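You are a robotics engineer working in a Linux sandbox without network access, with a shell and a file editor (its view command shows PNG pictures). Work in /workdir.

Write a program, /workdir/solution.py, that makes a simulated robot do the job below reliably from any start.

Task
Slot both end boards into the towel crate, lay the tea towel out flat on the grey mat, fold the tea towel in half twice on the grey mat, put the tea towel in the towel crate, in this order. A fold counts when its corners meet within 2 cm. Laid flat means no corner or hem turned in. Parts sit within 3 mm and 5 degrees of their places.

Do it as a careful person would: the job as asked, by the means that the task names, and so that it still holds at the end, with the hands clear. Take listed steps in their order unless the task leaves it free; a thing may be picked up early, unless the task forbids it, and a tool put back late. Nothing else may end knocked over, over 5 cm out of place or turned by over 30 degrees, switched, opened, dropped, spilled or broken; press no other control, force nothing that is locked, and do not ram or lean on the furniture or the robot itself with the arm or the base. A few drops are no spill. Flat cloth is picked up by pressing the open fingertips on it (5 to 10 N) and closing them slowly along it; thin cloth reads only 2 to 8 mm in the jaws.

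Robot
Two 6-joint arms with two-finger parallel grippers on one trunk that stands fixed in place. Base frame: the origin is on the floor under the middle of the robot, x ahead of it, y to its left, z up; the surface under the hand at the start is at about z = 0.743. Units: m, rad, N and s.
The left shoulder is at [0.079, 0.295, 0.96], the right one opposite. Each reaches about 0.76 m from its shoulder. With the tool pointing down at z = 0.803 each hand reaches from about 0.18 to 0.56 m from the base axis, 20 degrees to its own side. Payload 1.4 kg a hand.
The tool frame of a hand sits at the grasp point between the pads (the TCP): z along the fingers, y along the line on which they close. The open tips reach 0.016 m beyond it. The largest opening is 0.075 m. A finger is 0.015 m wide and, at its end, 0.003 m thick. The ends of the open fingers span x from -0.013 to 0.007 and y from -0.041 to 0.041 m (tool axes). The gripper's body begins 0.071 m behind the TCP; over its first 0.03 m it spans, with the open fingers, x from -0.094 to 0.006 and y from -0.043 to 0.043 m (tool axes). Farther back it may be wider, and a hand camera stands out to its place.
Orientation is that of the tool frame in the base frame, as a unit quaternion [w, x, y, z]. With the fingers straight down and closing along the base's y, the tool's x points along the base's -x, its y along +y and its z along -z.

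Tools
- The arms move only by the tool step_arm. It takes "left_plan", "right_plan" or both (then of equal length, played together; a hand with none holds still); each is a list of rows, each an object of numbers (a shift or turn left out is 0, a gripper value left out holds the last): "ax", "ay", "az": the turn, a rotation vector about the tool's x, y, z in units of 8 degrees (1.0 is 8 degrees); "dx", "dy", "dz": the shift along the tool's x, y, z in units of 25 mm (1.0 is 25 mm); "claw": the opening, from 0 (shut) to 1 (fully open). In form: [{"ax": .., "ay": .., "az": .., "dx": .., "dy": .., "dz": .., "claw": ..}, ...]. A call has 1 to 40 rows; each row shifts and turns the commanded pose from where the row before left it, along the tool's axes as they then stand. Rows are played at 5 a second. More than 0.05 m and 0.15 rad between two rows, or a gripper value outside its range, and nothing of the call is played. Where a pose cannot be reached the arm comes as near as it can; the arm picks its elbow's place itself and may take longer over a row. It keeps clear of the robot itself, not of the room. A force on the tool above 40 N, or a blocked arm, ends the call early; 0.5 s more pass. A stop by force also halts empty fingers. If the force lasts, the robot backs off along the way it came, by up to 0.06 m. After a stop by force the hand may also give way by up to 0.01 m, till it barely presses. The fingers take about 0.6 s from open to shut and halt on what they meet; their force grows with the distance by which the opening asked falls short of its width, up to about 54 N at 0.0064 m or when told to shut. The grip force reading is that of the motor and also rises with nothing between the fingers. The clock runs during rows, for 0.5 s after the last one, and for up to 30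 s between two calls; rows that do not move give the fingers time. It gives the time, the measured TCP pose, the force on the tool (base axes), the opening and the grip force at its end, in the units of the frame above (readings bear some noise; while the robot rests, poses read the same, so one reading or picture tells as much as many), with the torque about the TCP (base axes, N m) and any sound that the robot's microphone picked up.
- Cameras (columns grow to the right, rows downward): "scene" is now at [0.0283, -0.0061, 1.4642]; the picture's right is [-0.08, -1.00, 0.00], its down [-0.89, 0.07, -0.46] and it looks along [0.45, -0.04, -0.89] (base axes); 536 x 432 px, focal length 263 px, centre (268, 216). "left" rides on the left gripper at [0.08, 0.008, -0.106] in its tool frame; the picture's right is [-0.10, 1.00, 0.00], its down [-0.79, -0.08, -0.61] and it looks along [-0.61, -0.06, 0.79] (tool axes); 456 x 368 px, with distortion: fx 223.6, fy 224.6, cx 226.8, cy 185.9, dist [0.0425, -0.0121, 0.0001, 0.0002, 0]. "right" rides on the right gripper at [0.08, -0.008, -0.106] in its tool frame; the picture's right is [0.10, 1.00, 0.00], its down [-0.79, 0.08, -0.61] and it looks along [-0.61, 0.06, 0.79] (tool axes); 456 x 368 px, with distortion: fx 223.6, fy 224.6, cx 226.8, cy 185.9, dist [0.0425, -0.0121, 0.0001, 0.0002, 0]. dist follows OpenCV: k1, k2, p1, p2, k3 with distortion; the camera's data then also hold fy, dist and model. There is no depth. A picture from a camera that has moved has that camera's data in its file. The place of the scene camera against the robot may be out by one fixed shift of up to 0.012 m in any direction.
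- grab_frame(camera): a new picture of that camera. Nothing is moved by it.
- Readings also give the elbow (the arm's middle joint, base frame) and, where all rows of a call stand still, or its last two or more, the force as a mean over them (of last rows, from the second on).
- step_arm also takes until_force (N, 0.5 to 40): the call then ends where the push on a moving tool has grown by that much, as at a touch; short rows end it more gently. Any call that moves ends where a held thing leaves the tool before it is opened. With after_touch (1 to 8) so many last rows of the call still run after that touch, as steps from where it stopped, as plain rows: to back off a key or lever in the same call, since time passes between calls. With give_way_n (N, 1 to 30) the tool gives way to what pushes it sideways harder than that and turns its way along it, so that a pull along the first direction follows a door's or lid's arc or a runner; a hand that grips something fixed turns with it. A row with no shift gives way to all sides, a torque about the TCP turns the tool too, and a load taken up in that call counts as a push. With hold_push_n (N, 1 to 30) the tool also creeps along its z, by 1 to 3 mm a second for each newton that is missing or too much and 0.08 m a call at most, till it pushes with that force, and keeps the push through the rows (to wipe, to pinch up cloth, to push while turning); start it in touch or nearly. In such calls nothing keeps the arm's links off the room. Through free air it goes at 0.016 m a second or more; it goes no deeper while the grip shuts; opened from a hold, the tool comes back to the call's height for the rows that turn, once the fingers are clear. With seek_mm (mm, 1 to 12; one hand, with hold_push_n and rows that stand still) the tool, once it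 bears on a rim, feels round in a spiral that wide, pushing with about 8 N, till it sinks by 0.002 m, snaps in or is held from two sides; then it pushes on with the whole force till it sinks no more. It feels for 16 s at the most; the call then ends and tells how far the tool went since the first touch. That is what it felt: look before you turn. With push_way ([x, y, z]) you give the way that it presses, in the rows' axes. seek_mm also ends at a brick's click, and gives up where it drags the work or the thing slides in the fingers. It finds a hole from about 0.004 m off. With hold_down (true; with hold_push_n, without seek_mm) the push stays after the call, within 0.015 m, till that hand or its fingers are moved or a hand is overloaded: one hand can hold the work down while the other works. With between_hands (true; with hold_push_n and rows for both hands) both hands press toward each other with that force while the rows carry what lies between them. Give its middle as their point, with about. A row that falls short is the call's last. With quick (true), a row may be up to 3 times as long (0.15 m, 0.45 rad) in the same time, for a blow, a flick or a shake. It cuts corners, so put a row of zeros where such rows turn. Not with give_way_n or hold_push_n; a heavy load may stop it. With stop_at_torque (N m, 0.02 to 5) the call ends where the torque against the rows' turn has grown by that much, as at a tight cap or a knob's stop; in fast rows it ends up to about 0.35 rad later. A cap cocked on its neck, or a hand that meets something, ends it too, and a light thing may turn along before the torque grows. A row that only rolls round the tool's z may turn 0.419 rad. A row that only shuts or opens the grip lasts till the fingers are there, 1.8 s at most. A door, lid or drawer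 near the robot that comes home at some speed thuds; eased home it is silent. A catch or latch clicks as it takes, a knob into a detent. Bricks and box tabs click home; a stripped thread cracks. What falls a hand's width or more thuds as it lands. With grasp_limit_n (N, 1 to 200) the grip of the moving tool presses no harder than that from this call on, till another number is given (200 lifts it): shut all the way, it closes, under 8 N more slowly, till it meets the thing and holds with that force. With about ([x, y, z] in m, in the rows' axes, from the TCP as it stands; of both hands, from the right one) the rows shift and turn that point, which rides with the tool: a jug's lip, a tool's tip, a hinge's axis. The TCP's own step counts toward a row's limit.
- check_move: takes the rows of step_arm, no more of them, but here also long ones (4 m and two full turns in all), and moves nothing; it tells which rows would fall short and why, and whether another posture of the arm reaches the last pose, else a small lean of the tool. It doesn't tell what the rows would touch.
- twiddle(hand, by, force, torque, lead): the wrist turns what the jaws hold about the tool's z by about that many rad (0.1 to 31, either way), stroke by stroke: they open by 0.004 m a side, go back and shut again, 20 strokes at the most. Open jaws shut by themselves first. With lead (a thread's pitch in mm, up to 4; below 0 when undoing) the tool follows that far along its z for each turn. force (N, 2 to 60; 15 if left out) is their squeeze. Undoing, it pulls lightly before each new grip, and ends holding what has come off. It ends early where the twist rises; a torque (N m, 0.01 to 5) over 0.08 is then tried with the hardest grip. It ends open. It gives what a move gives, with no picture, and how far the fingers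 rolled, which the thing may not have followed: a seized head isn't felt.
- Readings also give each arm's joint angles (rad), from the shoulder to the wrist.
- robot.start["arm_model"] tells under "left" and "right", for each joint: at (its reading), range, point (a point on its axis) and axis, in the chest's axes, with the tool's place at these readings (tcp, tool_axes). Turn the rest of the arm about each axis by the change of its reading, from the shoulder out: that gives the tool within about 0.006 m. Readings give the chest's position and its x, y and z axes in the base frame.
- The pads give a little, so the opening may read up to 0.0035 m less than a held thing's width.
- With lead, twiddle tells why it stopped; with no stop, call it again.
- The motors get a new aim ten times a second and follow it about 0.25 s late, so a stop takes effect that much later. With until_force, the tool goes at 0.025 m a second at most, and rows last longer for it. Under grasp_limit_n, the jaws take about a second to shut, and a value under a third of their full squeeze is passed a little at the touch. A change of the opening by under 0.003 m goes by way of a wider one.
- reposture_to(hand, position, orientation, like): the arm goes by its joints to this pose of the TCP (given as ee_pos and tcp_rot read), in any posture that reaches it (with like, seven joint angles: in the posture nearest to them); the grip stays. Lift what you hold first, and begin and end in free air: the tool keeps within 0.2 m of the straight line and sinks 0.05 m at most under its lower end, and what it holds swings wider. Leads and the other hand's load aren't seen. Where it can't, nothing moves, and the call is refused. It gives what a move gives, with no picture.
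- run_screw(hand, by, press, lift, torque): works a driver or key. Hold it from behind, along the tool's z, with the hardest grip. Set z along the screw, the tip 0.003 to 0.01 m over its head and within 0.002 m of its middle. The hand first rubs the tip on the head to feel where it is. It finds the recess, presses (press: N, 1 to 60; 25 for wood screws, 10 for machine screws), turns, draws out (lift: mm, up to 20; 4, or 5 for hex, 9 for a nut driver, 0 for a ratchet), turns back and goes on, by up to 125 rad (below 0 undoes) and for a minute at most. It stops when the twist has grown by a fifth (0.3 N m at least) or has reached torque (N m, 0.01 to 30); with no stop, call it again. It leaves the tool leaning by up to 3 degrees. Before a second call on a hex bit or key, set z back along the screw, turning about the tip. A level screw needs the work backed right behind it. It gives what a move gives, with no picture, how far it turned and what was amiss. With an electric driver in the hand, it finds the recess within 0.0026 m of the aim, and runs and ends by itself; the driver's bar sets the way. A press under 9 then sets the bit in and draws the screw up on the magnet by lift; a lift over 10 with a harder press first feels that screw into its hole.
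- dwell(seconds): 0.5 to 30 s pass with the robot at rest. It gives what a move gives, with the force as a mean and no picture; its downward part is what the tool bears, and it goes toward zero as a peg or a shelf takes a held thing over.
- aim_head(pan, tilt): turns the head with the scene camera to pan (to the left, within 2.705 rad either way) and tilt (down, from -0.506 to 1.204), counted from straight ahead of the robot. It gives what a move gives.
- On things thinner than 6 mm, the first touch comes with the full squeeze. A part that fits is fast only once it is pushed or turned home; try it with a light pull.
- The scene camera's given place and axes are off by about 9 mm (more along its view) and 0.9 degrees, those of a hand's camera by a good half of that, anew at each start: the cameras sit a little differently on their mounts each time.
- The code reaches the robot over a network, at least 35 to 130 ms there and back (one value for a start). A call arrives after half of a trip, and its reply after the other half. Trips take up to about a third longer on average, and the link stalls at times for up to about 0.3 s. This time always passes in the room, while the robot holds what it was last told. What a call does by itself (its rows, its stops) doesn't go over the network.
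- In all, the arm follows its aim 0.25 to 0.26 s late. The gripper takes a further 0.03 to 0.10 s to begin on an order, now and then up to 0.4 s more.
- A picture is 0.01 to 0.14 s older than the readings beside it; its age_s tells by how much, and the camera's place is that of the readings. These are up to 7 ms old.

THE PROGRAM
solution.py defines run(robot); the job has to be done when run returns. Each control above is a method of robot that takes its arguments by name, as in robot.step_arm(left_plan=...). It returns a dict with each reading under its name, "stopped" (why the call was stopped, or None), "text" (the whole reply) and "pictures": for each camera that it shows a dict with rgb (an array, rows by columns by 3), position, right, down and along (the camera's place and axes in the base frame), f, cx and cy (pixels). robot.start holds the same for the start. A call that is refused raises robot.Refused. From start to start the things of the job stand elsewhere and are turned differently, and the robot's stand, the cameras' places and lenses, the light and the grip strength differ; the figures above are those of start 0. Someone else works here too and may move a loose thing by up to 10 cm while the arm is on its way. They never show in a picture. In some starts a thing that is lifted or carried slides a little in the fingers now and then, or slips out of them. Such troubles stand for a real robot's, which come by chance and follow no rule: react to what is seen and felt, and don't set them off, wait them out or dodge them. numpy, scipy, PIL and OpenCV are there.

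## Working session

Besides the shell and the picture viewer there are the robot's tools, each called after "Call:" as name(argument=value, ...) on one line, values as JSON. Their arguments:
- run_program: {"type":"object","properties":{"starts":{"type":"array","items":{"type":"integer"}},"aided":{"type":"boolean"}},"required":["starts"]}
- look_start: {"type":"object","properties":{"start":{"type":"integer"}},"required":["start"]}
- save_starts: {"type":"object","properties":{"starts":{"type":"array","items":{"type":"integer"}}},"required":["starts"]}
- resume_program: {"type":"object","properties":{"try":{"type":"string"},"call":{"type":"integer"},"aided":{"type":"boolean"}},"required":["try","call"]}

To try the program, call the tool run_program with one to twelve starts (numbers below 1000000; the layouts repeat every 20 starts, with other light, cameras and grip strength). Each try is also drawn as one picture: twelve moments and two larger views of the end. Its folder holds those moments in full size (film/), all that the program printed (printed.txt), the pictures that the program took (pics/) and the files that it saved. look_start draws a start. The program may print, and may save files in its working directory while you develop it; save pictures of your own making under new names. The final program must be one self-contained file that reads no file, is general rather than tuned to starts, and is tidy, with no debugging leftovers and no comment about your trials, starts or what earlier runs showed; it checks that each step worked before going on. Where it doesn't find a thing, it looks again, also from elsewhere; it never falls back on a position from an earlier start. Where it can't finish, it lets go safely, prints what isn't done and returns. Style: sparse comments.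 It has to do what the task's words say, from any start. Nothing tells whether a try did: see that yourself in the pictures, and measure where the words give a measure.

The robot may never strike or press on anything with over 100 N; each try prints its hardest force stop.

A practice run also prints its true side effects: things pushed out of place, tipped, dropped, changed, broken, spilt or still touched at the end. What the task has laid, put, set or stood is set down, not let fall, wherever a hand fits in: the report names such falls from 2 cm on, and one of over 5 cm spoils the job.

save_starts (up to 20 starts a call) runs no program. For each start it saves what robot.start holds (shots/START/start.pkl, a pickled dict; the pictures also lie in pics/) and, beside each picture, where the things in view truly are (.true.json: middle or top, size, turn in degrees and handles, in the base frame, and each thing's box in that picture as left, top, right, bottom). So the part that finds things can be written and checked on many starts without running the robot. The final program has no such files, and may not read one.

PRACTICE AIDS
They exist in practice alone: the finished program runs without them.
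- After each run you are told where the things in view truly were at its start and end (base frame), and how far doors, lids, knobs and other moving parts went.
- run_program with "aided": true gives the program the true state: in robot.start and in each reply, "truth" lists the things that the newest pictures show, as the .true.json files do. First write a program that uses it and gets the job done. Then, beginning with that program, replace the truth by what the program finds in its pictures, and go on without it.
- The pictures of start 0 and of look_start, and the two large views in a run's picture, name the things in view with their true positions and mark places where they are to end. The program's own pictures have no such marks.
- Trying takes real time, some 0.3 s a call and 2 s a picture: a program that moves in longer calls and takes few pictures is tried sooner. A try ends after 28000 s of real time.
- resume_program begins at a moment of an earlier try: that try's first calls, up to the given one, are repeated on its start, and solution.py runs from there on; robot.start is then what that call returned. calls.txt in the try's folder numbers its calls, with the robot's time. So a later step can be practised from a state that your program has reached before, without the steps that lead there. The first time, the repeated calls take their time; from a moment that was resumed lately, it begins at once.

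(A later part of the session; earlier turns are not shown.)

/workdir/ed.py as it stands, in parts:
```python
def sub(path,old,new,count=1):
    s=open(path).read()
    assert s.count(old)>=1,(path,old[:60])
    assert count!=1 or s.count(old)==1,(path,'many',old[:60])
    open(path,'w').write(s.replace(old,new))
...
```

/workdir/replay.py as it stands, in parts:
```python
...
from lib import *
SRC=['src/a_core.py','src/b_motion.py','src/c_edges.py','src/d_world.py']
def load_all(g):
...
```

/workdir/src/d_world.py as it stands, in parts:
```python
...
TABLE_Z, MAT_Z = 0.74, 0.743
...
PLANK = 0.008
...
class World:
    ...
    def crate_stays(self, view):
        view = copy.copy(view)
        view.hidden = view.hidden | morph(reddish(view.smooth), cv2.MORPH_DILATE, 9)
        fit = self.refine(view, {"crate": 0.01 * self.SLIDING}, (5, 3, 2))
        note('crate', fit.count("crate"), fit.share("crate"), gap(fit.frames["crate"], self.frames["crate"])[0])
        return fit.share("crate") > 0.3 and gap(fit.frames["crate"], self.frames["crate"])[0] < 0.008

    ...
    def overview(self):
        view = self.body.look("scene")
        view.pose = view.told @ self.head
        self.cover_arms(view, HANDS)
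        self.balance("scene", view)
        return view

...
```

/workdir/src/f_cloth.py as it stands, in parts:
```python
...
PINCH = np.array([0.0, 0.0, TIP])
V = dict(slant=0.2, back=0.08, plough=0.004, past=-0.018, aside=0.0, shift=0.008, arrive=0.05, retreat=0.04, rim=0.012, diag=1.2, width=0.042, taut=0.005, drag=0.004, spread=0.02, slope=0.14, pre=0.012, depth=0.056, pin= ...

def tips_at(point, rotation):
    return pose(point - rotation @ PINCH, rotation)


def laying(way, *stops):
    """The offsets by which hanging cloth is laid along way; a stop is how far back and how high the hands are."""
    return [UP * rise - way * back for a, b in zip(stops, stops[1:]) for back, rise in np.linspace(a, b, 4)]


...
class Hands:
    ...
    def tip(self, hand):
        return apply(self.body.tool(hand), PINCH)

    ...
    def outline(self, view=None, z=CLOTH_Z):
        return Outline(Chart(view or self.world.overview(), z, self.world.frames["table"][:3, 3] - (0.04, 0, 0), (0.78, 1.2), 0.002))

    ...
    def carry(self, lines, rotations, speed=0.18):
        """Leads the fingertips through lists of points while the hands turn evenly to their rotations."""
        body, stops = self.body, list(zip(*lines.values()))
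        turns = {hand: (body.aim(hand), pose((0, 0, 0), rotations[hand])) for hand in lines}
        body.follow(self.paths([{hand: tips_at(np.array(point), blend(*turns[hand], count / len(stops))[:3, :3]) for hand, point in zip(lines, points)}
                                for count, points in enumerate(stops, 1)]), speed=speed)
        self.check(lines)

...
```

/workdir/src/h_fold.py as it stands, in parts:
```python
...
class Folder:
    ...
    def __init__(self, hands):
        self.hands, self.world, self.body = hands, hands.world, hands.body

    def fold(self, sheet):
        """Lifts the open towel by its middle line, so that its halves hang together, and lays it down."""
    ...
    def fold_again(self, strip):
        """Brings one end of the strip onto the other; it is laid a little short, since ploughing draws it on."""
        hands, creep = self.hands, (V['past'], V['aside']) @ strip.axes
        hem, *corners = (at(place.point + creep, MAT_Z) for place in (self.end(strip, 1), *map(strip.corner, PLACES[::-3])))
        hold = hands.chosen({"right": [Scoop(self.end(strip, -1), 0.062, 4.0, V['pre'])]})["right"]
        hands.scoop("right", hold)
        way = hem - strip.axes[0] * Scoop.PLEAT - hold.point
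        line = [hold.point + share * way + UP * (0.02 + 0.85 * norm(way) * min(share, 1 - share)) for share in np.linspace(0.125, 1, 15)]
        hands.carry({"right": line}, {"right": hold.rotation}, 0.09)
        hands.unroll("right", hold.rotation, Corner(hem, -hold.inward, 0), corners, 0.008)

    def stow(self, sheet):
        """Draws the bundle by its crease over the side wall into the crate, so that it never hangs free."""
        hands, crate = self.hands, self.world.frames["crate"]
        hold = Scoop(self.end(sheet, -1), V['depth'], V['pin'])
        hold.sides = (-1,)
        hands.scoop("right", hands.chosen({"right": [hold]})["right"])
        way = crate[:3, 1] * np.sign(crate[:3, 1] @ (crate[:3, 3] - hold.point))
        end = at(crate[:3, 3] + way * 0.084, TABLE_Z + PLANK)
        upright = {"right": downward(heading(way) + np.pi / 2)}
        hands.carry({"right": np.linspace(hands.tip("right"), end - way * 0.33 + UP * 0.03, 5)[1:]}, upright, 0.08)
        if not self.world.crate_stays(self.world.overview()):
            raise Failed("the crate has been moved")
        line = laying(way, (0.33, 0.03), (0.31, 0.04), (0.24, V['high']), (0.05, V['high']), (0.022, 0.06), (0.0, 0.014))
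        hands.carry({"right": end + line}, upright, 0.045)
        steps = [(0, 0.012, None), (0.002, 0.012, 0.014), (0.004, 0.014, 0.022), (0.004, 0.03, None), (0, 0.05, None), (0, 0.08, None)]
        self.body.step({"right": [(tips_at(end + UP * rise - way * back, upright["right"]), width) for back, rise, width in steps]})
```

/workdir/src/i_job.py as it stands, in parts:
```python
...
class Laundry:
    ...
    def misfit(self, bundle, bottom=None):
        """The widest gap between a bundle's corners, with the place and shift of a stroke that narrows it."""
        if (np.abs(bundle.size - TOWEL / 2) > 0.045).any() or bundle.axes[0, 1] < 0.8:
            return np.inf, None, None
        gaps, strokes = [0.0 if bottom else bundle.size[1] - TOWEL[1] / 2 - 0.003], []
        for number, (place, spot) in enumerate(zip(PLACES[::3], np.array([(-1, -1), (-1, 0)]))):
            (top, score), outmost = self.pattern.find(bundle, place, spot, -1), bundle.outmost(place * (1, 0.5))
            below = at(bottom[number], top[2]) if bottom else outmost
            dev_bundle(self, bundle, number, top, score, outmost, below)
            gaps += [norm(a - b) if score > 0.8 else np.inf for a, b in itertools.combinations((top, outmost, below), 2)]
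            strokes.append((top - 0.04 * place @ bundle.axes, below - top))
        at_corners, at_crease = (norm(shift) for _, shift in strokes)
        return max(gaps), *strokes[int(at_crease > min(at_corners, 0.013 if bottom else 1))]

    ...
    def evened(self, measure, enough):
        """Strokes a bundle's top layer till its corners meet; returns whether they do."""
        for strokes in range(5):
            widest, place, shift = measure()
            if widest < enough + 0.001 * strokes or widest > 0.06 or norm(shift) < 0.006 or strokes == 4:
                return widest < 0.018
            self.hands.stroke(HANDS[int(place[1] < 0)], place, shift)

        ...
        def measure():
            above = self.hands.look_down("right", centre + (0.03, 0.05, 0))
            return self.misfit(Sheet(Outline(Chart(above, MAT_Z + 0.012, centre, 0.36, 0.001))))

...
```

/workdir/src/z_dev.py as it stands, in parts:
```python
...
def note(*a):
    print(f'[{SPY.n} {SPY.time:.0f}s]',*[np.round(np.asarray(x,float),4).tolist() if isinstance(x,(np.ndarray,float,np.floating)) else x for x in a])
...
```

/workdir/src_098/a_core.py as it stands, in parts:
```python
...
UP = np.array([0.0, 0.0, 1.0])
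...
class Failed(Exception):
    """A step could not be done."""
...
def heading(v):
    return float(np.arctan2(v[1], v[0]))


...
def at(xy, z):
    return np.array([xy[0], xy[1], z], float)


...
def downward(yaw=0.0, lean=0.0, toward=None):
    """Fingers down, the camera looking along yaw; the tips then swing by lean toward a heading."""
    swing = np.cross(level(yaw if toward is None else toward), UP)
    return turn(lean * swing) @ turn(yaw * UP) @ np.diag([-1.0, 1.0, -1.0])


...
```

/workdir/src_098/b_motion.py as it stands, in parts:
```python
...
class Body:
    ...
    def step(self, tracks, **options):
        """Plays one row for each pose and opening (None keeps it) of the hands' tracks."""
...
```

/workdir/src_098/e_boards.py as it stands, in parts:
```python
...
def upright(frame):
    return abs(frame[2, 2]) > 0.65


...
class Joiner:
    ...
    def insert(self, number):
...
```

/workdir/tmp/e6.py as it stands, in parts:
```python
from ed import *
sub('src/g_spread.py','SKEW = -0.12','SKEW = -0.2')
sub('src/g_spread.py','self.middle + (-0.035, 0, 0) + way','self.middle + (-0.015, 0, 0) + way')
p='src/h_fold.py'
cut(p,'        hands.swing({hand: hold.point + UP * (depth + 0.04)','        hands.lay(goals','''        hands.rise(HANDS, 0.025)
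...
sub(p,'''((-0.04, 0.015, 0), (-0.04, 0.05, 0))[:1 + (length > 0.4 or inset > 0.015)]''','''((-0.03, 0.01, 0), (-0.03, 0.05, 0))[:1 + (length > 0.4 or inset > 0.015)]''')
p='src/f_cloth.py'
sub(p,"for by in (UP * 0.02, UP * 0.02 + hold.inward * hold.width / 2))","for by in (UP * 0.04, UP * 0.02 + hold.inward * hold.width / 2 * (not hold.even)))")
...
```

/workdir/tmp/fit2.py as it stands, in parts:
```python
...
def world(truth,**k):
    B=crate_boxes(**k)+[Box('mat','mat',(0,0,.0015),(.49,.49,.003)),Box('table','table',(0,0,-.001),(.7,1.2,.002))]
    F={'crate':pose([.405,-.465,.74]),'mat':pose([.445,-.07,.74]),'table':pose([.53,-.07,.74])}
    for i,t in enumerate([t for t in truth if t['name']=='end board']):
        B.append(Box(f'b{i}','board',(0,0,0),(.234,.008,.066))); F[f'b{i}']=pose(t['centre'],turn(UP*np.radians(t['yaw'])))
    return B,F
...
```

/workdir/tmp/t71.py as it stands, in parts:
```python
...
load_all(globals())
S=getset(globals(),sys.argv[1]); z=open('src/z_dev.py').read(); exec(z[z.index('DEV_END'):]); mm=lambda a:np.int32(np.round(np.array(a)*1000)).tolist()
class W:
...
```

```bash
cd /workdir; cp -r src src_099; cat > tmp/e.py <<'EOF'
from ed import *
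J='src/i_job.py'; G='src/g_spread.py'; F='src/f_cloth.py'; H='src/h_fold.py'; W='src/d_world.py'; Z='src/z_dev.py'
s=open(H).read()
s=s[:s.index("        end = at(crate[:3, 3] + way * 0.084")]+'''        floor, upright = at(crate[:3, 3], TABLE_Z + PLANK), {"right": downward(heading(way) + np.pi / 2)}
        hands.carry({"right": np.linspace(hands.tip("right"), floor - way * 0.246 + UP * 0.03, 5)[1:]}, upright, 0.08)
        view = self.world.overview()
        if not self.world.crate_stays(view):
            raise Failed("the crate has been moved")
        trailing = ((hands.tip("right") - hands.outline(view, MAT_Z + 0.006).points) @ way).max(initial=0)
        end = np.clip(trailing - 0.098, 0.072, 0.1)
        note('trailing', trailing, end)
        line = laying(way, (0.246, 0.03), (0.226, 0.04), (0.156, V['high']), (0.05 - end, V['high']), (0.022 - end, 0.06), (-end, 0.014))
        hands.carry({"right": floor + line}, upright, 0.045)
        steps = [(0.012, 0.0), (0.012, 0.014), *((rise, 0.022) for rise in (0.014, 0.03, 0.05, 0.08))]
        self.body.step({"right": [(tips_at(floor + UP * rise + way * min(end - width / 6, 0.102 - width / 2), upright["right"]), width)
                                  for rise, width in steps]})
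'''
open(H,'w').write(s)
sub(H,"""        self.hands, self.world, self.body = hands, hands.world, hands.body
""","""        self.hands, self.world, self.body = hands, hands.world, hands.body
        self.allowance = 0.016
""")
sub(H,"""        hands, creep = self.hands, (V['past'], V['aside']) @ strip.axes
""","""        hands, creep = self.hands, -self.allowance * strip.axes[0]
""")
sub(H,"""    def stow(self, sheet):""","""    def allow_for(self, shortfall):
        self.allowance = np.clip(self.allowance - 0.7 * (shortfall - 0.01), 0.005, 0.05)

    def stow(self, sheet):""")
sub(J,"return np.inf, None, None","return np.inf, None, np.zeros(3)")
sub(J,"""            widest, place, shift = measure()
""","""            widest, place, shift = measure()
            if self.bottom and strokes == 0:
                self.folder.allow_for(shift[1])
""")
sub(F,"past=-0.018, aside=0.0, ","")
EOF
python3 -c "import sys;sys.path.insert(0,'.');exec(open('tmp/e.py').read())"; cat src/e_boards.py; cat build.py mk
```

```text
# ---------------------------------------------------------------- the end boards

ON_ITS_FACE = turn((np.pi / 2, 0, 0))
HALF_TURN = pose((0, 0, 0), turn(np.pi * UP))
LEAD = BOARD / 2 * (1, 0, -1)
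TRAIL = BOARD / 2 * (-1, 0, -1)
SEAT = CRATE[2] - PLANK
PROPPED = [(0, 0, 0), (0.026, 0, 0.22), (0.026, 0, -0.22), (0.01, 0.7, 0), (0.01, -0.7, 0), (SEAT, 0, 0)]


def whiteness(rgb):
    return np.maximum(rgb[..., 0] - 2.0 * np.ptp(rgb, axis=-1), 0)


def bright_bars(chart, allowed, width, count):
    """The middles and headings of the clearest white bars of a board's length and that width."""
    side = int(norm(chart.seen.shape))
    white = np.float32(np.minimum(whiteness(chart.rgb), 190) * chart.seen)
    long, wide = int(BOARD[0] / chart.step), int(width / chart.step)
    best, headings = np.zeros(white.shape, np.float32), np.zeros(white.shape)
    for degrees in np.arange(0, 180, 1.5 if wide < 10 else 5):
        warp = cv2.getRotationMatrix2D(np.float32(white.shape[::-1]) / 2, float(degrees), 1)
        warp[:, 2] += (side - np.array(white.shape[::-1])) / 2
        lines = cv2.blur(cv2.warpAffine(white, warp, (side, side)), (long, 1))
        beside = (np.roll(lines, wide // 2 + 3, 0) + np.roll(lines, -(wide // 2 + 3), 0)) / 2
        score = cv2.erode(lines, np.ones(((wide - 2) * 3 // 4 | 1, 1))) - 0.8 * beside
        score = cv2.warpAffine(score, warp, white.shape[::-1], flags=cv2.WARP_INVERSE_MAP | cv2.INTER_LINEAR) * allowed
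        headings[score > best] = np.radians(90 - degrees)
        best = np.maximum(best, score)
    for _ in range(count):
        cell = np.unravel_index(best.argmax(), best.shape)
        if best[cell] < 35:
            return
        middle, way = chart.points[cell], level(headings[cell])
        yield middle, headings[cell]
        offsets = chart.points - middle
        best[(np.abs(offsets @ way) < BOARD[0]) & (np.abs(offsets @ np.cross(UP, way)) < 0.012 + width)] = 0


def upright(frame):
    return abs(frame[2, 2]) > 0.65


def tilted(frame):
    return np.abs(frame[2, :3]).max() < 0.99


def levelled(frame, z):
    """A board's frame at that height, with its long edges level."""
    along = frame[:3, 0]
    return pose(at(frame[:3, 3], z), turn(np.arcsin(along[2]) * unit(np.cross(UP, along))) @ frame[:3, :3])


def edge_grip(along, lean):
    """A hand on a board's top edge, in the board's frame; its camera is over the leading end."""
    return pose((along, 0, BOARD[2] / 2 - 0.009), downward(np.pi, lean, 0.0))


SLOTTING_GRIP = edge_grip(0.043, np.radians(28))
CARRYING_GRIPS = [edge_grip(along, lean) for along in (0.03, 0.0, -0.03) for lean in (0.15, 0.0, -0.2, 0.35, -0.4)]
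FACE_GRIP = pose((-0.045, TIP - BOARD[1] / 2 - 0.002, 0), ON_ITS_FACE.T @ downward(np.pi))


def in_slot(offsets, depths, roll):
    """A board in a slot's frame; offsets: along, and across at either end; depths: of its two lower corners."""
    along, lead, trail = offsets
    rotation = turn(UP * (lead - trail) / BOARD[0]) @ turn((0, (depths[0] - depths[1]) / BOARD[0], 0)) @ turn((roll, 0, 0))
    return pose((LEAD[0] + along, lead, -depths[0]) - rotation @ LEAD, rotation)


class Joiner:
    """Brings the boards from their rest by way of the mat into the slots of the crate."""

    STANDING = np.array([0.012, 0.008, 0.0002, 0.01, 0.001, 0.04])
    LYING = np.array([0.012, 0.006, 0.012, 0.08, 0.05, 0.05])
    IN_HAND = np.array([0.006, 0.001, 0.0002, 0.003, 0.003, 0.01])
    ROLL = 0.25

    def __init__(self, world):
        self.world, self.body = world, world.body
        self.part = self.hand = self.grip = self.offsets = None

    def paleness(self, view, frame):
        """The share of a board at that place which has a board's colour in the picture."""
        heights = np.full(5, 0.5) if self.world.within("crate", frame[:3, 3], CRATE[:2] / 2) and upright(frame) else np.linspace(-0.1, 0.42, 5)
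        spots = np.array(list(itertools.product(np.linspace(-0.46, 0.46, 16), (0,), heights))) * BOARD
        pixels = view.project(apply(frame, spots))
        rgb = sample(view.smooth, pixels)[sample(view.hidden, pixels, cv2.BORDER_CONSTANT, 1) == 0]
        pale = (np.ptp(rgb, axis=1) < 0.22 * rgb.max(1)) & (rgb.min(1) > 95) & (rgb[:, 0] < 1.12 * rgb[:, 1])
        return pale.sum() / max(len(pale), 20)

    def guesses(self, view):
        """Where boards may be: in the slots, on the mat, or standing, lying or propped on the crate where white bars show."""
        world = self.world
        yield from (self.spot(), *(shifted(slot, UP * (BOARD[2] / 2 - SEAT)) for slot in self.slots()))
        for rotation, height, width, count in ((np.eye(3), BOARD[2], BOARD[1], 12), (ON_ITS_FACE, BOARD[1], BOARD[2], 5)):
            chart = Chart(view, MAT_Z + height, world.frames["table"][:3, 3], TABLE[::-1], 0.002)
            allowed = world.within("table", view.on_level(chart.pixels, TABLE_Z), TABLE / 2 - 0.025)
            for middle, angle in bright_bars(chart, allowed, width, count):
                ground = TABLE_Z + PLANK if world.within("crate", middle, CRATE[:2] / 2) else MAT_Z
                for rise, roll, pitch in PROPPED[:None if world.within("crate", middle, CRATE[:2] / 2 + 0.1) else 1]:
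                    centre = view.on_level(view.project(middle), ground + rise + height) - UP * height / 2
                    yield pose(centre, turn(angle * UP) @ turn((roll, pitch, 0)) @ rotation)

    def find(self):
        """Looks over the table; returns the boards that show."""
        world = self.world
        self.body.park()
        view = world.overview()
        for part in BOARDS:
            world.frames.pop(part, None)
        world.find_crate(view)
        guesses, found = [guess for guess in self.guesses(view) if self.paleness(view, guess) > 0.1], []
        for part in BOARDS:
            fits = []
            for guess in guesses:
                world.frames[part] = guess
                fit = world.refine(view, {part: self.freedom(guess)}, (3, 2, 1.5))
                frame = fit.frames[part]
                if all(norm(apply(inverse(world.frames[other]), frame[:3, 3]) / (5, 1, 2)) > 0.03 for other in found):
                    fits.append((fit.share(part) * self.paleness(view, frame) ** 2 - 0.1 * tilted(guess) - 0.2 * (guess[2, 3] > 0.8), frame))
            fits.sort(key=lambda option: -option[0])
            note('  fits', [(round(float(a), 2), mm(f[:3, 3])) for a, f in fits if a > .15])
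            if not fits or fits[0][0] < 0.3:
                world.frames.pop(part, None)
                break
            world.frames[part] = fits[0][1]
            world.cover(view, apply(fits[0][1], np.array(list(itertools.product((-0.5, 0.5), repeat=3))) * BOARD * (1, 1, 0.8)))
            found.append(part)
        return found

    def freedom(self, frame):
        return self.STANDING if upright(frame) and not tilted(frame) else self.LYING

    def slots(self):
        """The frames of both slots at the crate's rim, the farther first, with y pointing out of the crate."""
        slots = [self.world.frames["crate"] @ pose((side * SLOT_X, 0, CRATE[2]), turn(-side * np.pi / 2 * UP)) for side in (-1, 1)]
        return sorted(slots, key=lambda slot: -slot[0, 3])

    def seated(self, part, slot):
        ends = apply(inverse(slot) @ self.world.frames[part], [(side * BOARD[0] / 2, 0, 0) for side in (-1, 1)])
        off = np.abs(ends + (0, 0, SEAT - BOARD[2] / 2)) - (BOARD[0] / 2, 0, 0)
        return upright(self.world.frames[part]) and (np.abs(off) < (0.025, 0.008, 0.008)).all()

    @staticmethod
    def overhang(view, frame):
        """How far the leading end of a standing board shows beyond that of its frame; None if it does not show."""
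        reach = np.arange(-0.03, 0.04, 0.0005)
        pixels = view.project(apply(frame, BOARD / 2 * (1, 0, 1) + np.outer(reach, (1, 0, 0))))
        rgb = sample(view.smooth, pixels)
        beyond = (rgb < 0.75 * np.median(rgb[:10], axis=0)).any(1) & (sample(view.hidden, pixels, cv2.BORDER_CONSTANT, 1) == 0)
        return reach[beyond][0] if beyond.any() and upright(frame) else None

    def sight(self, hand, part, loose, starts):
        """Refits a board and other loose parts in a hand's camera, as seen from that hand; tells whether its end shows."""
        world, fits = self.world, []
        view = world.peek(hand)
        for world.frames[part] in starts:
            fits.append(world.refine(view, loose, (12, 6, 3, 2)))
        fit = max(fits, key=lambda fit: fit.share() * fit.count())
        overhang = self.overhang(view, fit.frames[part])
        if overhang is not None:
            world.frames = fit.frames | {part: fit.frames[part] @ pose((overhang, 0, 0))}
            fit = world.refine(view, loose, (3, 2))
        note('  sight', overhang, {part: (fit.count(part), round(float(fit.share(part)), 2)) for part in loose}, truth_of('end board'), truth_of('towel crate')[:1])
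        back = self.body.tool(hand) @ world.mount[hand] @ inverse(view.pose)
        for thing in loose:
            if fit.count(thing) < 15 or fit.share(thing) < 0.25:
                raise Failed(f"the {thing} is not where it was expected")
            world.frames[thing] = back @ fit.frames[thing]
        return overhang is not None

    def grip_for(self, hand, place, grips):
        """The roomiest of these grips on a board at that place, whichever way round the board is taken."""
        body, options = self.body, []
        for flip, spin, grip in itertools.product((0, np.pi), (np.eye(4), HALF_TURN), grips):
            frame = place @ pose((0, 0, 0), turn((flip, 0, 0))) @ spin
            tools = [shifted(frame @ grip, UP * rise) for rise in (0, 0.06)]
            if tools[0][2, 2] < -0.5:
                room = min(min(body.room(hand, tool) - 0.03, 10 * body.off_trunk(hand, tool, 0.016), 0.1) for tool in tools)
                options.append((room * (2 + SIDE[hand] * frame[1, 0]), frame, grip))
        room, frame, grip = max(options, key=lambda option: option[0], default=(-1, None, None))
        return (frame, grip) if room > 0 else None

    def take(self, hand, part, frame, grip):
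        self.body.travel({hand: shifted(frame @ grip, UP * 0.06)}, width=0.05)
        starts = [shifted(frame, across * np.cross(UP, frame[:3, 0])) for across in (0, 0.009, -0.009, 0.018, -0.018)]
        self.sight(hand, part, {part: self.freedom(frame)}, starts)
        self.clasp(hand, part, grip, UP, 0.03 if upright(frame) else OPENING)

    def clasp(self, hand, part, grip, back, width):
        body, frame = self.body, self.world.frames[part]
        goal = shifted(frame @ grip, -body.astray(hand))
        width += np.clip(2 * body.off_trunk(hand, goal, width) - 0.004, -0.015, 0)
        body.jaws({hand: width})
        body.move(hand, shifted(goal, back * 0.035), speed=0.05)
        body.move(hand, goal, speed=0.05)
        body.step({hand: [(goal, share * width) for share in (0.75, 0.5, 0.3, 0, 0)]})
        note('took', hand, body.width(hand), mm((body.tool(hand) - frame @ grip)[:3, 3]))
        if body.width(hand) < 0.003:
            raise Failed(f"the {hand} hand has missed the {part}")
        self.part, self.hand = part, hand
        self.grip = shifted(grip, ((inverse(frame) @ body.tool(hand)) - grip)[:3, 3] * (1 - np.abs(grip[:3, 1])))

    def held(self):
        if self.body.width(self.hand) < 0.003:
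            raise Failed(f"the {self.part} has slipped out of the hand")
        self.world.frames[self.part] = self.body.tool(self.hand) @ inverse(self.grip)
        return self.world.frames[self.part]

    def bring(self, *frames, speed=0.15):
        foot = apply(inverse(self.grip), (LEAD + TRAIL) / 2)
        self.body.move(self.hand, *(self.body.in_reach(self.hand, frame @ self.grip, foot) for frame in frames), speed=speed)
        return self.held()

    def carry(self, goal):
        arm = self.body.arms[self.hand]
        start, end = (pose(at(frame[:3, 3], max(frame[2, 3], 0.862)), frame[:3, :3]) for frame in (self.held(), goal))
        self.bring(start, speed=0.08)
        between = [arm.forward(joints) @ inverse(self.grip) for joints in np.linspace(arm.joints(start @ self.grip), arm.joints(end @ self.grip), 7)]
        return self.bring(*(levelled(frame, end[2, 3]) for frame in between[1:-1]), end, goal)

    def release(self, hand, back=UP):
        body = self.body
        here = body.tool(hand)
        body.step({hand: [(here, None)] + [(here, body.width(hand) + more) for more in (0, 0.0025, 0.0055, 0.0055, 0.013, 0.023)]})
        if hand == self.hand:
            self.hand = None
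        body.move(hand, body.in_reach(hand, shifted(here, back * 0.05)), speed=0.08)

    def hand_over(self):
        """Tilts a board that is held across its face, so that the other hand can take it by its edge."""
        giver, taker = self.hand, OTHER[self.hand]
        offered = pose((0.42, 0.0, 0.88), downward(0.0, np.pi / 4, -SIDE[giver] * np.pi / 2))
        frame, grip = self.grip_for(taker, self.carry(offered @ inverse(self.grip)), [edge_grip(0.04, 0.0)]) or (None, None)
        if frame is None:
            raise Failed(f"the {self.part} cannot be handed over")
        self.world.frames[self.part] = frame
        self.body.travel({taker: shifted(frame @ grip, 0.08 * frame[:3, 2])})
        self.clasp(taker, self.part, grip, frame[:3, 2], 0.04)
        self.release(giver, -offered[:3, 2])
        self.body.park([giver])

    def spot(self):
        """Where a board on the mat is within reach of either hand."""
        return pose(at(self.world.frames["mat"][:3, 3] + (-0.08, 0.08, 0), MAT_Z + BOARD[2] / 2), turn(2.2 * UP))

    def set_down(self):
        body, hand = self.body, self.hand
        lying = pose((0, 0, (BOARD[1] - BOARD[2]) / 2), ON_ITS_FACE) if body.width(hand) > 0.03 else np.eye(4)
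        goal = max((self.spot() @ spin @ lying for spin in (np.eye(4), HALF_TURN)),
                   key=lambda frame: min(body.room(hand, frame @ self.grip), 0.08) - 0.01 * gap(frame @ self.grip, body.tool(hand))[1])
        self.carry(shifted(goal, UP * 0.015))
        self.bring(shifted(goal, -UP * body.sink(hand, 2)), speed=0.03)
        note('stood', mm((self.held() - goal)[:3, 3]), body.force(hand), truth_of('end board'))
        self.release(hand)

    def ease(self, slot, wanted, depths, roll, steps=1, until=None):
        """Presses the board toward these depths and works it sideways to the wanted offsets, or till a corner has dropped in."""
        for _ in range(steps):
            ends = apply(inverse(slot) @ self.held(), [LEAD, TRAIL])
            error = np.nan_to_num(np.array(wanted, float) / 1000 - (ends[0, 0] - LEAD[0], *ends[:, 1]))
            if steps > 1 and (np.abs(error).max() < 0.0008 or until is not None and ends[until, 2] < -0.0065):
                break
            self.offsets += error.clip(-0.0025, 0.0025) if steps > 1 else error
            self.bring(slot @ in_slot(self.offsets, np.array(depths) / 1000, roll), speed=0.03)
        ends = apply(inverse(slot) @ self.held(), [LEAD, TRAIL])
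        note('  ease', wanted, depths, _, mm(self.offsets), mm([ends[0, 0] - LEAD[0], *ends[:, 1]]), mm(-ends[:, 2]), [t for t in truth_of('end board') if norm(np.array(t[0]) / 1000 - slot[:3, 3]) < .1], truth_of('towel crate')[:1])
        return ends

    def feel_in(self, slot, sweep):
        """Leans the board onto one lower edge and wipes first its leading corner, then the trailing one, into the slots."""
        self.ease(slot, (-3.5, sweep + 1, sweep + 3), (-14, -38), self.ROLL)
        self.ease(slot, (-3.5, sweep + 1, sweep + 3), (-7, -35), self.ROLL)
        self.ease(slot, (-3.5, sweep + 1, sweep + 3), (17, -13), self.ROLL)
        self.ease(slot, (-3.5, -sweep, sweep + 3), (17, -13), self.ROLL, 8, until=0)
        self.ease(slot, (sweep, None, sweep + 3), (17, -13), self.ROLL, 4)
        self.offsets[0] += 0.0015 * sweep
        self.ease(slot, (None, None, None), (17, 17), self.ROLL)
        self.ease(slot, (None, None, -sweep), (17, 17), self.ROLL, 8, until=1)
        self.offsets[0] -= 0.001
        if self.ease(slot, (None, 0, 0), (30, 30), 0.0)[:, 2].max() > -0.012:
            return False
        home = 1000 * (SEAT + self.body.sink(self.hand, 10))
        self.offsets /= 2
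        ends = self.ease(slot, (None, None, None), (home, home), 0.0)
        return ends[:, 2].max() < 0.01 - SEAT and np.abs(ends[:, 1]).max() < 0.009

    def insert(self, number):
        body, hand = self.body, self.hand
        hover = in_slot((0, -0.022, -0.022), (-0.02, -0.02), self.ROLL)
        self.carry(self.slots()[number] @ hover)
        for sweep in (1.5, 2.5, 4):
            if not self.sight(hand, self.part, {self.part: self.IN_HAND, "crate": 0.008 * World.SLIDING}, [self.held()]):
                raise Failed(f"the {self.part} has slid in the fingers")
            self.grip = inverse(self.world.frames[self.part]) @ body.tool(hand)
            note('  grip', mm(10 * (self.grip - SLOTTING_GRIP)[:3, 3]), np.degrees(turn_vector(self.grip[:3, :3] @ SLOTTING_GRIP[:3, :3].T)), mm(body.astray(hand)))
            slot = self.slots()[number]
            ends = apply(inverse(slot) @ body.aim(hand) @ inverse(self.grip), [LEAD, TRAIL])
            self.offsets = np.array([ends[0, 0] - LEAD[0], *ends[:, 1]])
            if self.feel_in(slot, sweep):
                return self.release(hand)
            self.bring(slot @ in_slot(self.offsets, (-0.015, -0.015), 0), slot @ hover, speed=0.05)
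        raise Failed(f"the {self.part} does not find its slots")

    def advance(self):
        """Does the next thing that is due; True once both boards sit in the crate."""
        parts, slots = self.find(), self.slots()
        free = [number for number, slot in enumerate(slots) if not any(self.seated(part, slot) for part in parts)]
        loose = [part for part in parts if not any(self.seated(part, slot) for slot in slots)]
        note('boards', [mm(self.world.frames[part][:3, 3]) for part in parts], free, truth_of('end board'))
        if not free:
            return True
        if not loose:
            raise Failed("no loose board is to be seen")
        part = min(loose, key=lambda part: self.world.frames[part][1, 3] - self.world.frames[part][0, 3])
        place = self.world.frames[part]
        hold = self.grip_for("right", place, [SLOTTING_GRIP])
        if hold:
            self.take("right", part, *hold)
            self.insert(free[0])
            return False
        for hand in HANDS:
            grips = [grip for grip in CARRYING_GRIPS if self.grip_for(hand, self.spot(), [grip])]
            hold = self.grip_for(hand, place, grips if upright(place) else [FACE_GRIP])
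            if hold:
                self.take(hand, part, *hold)
                if not upright(place):
                    self.hand_over()
                self.set_down()
                return False
        raise Failed(f"the {part} is out of reach")

    def put_down(self):
        try:
            if self.hand and self.body.width(self.hand) > 0.003:
                self.body.park([OTHER[self.hand]])
                self.set_down()
        finally:
            self.hand = None
import sys,pickle
parts=sys.argv[1:]
s=''.join(open(p).read() for p in parts)
if any('z_dev' in p for p in parts):
    s+='\n_ARM_MODEL='+repr(pickle.load(open('shots/0/start.pkl','rb'))['arm_model'])+'\n'
open('solution.py','w').write(s)
compile(s,'solution.py','exec')
#!/bin/bash
cd /workdir; python3 build.py src/a_core.py src/b_motion.py src/c_edges.py src/d_world.py "$@" src/z_dev.py
```

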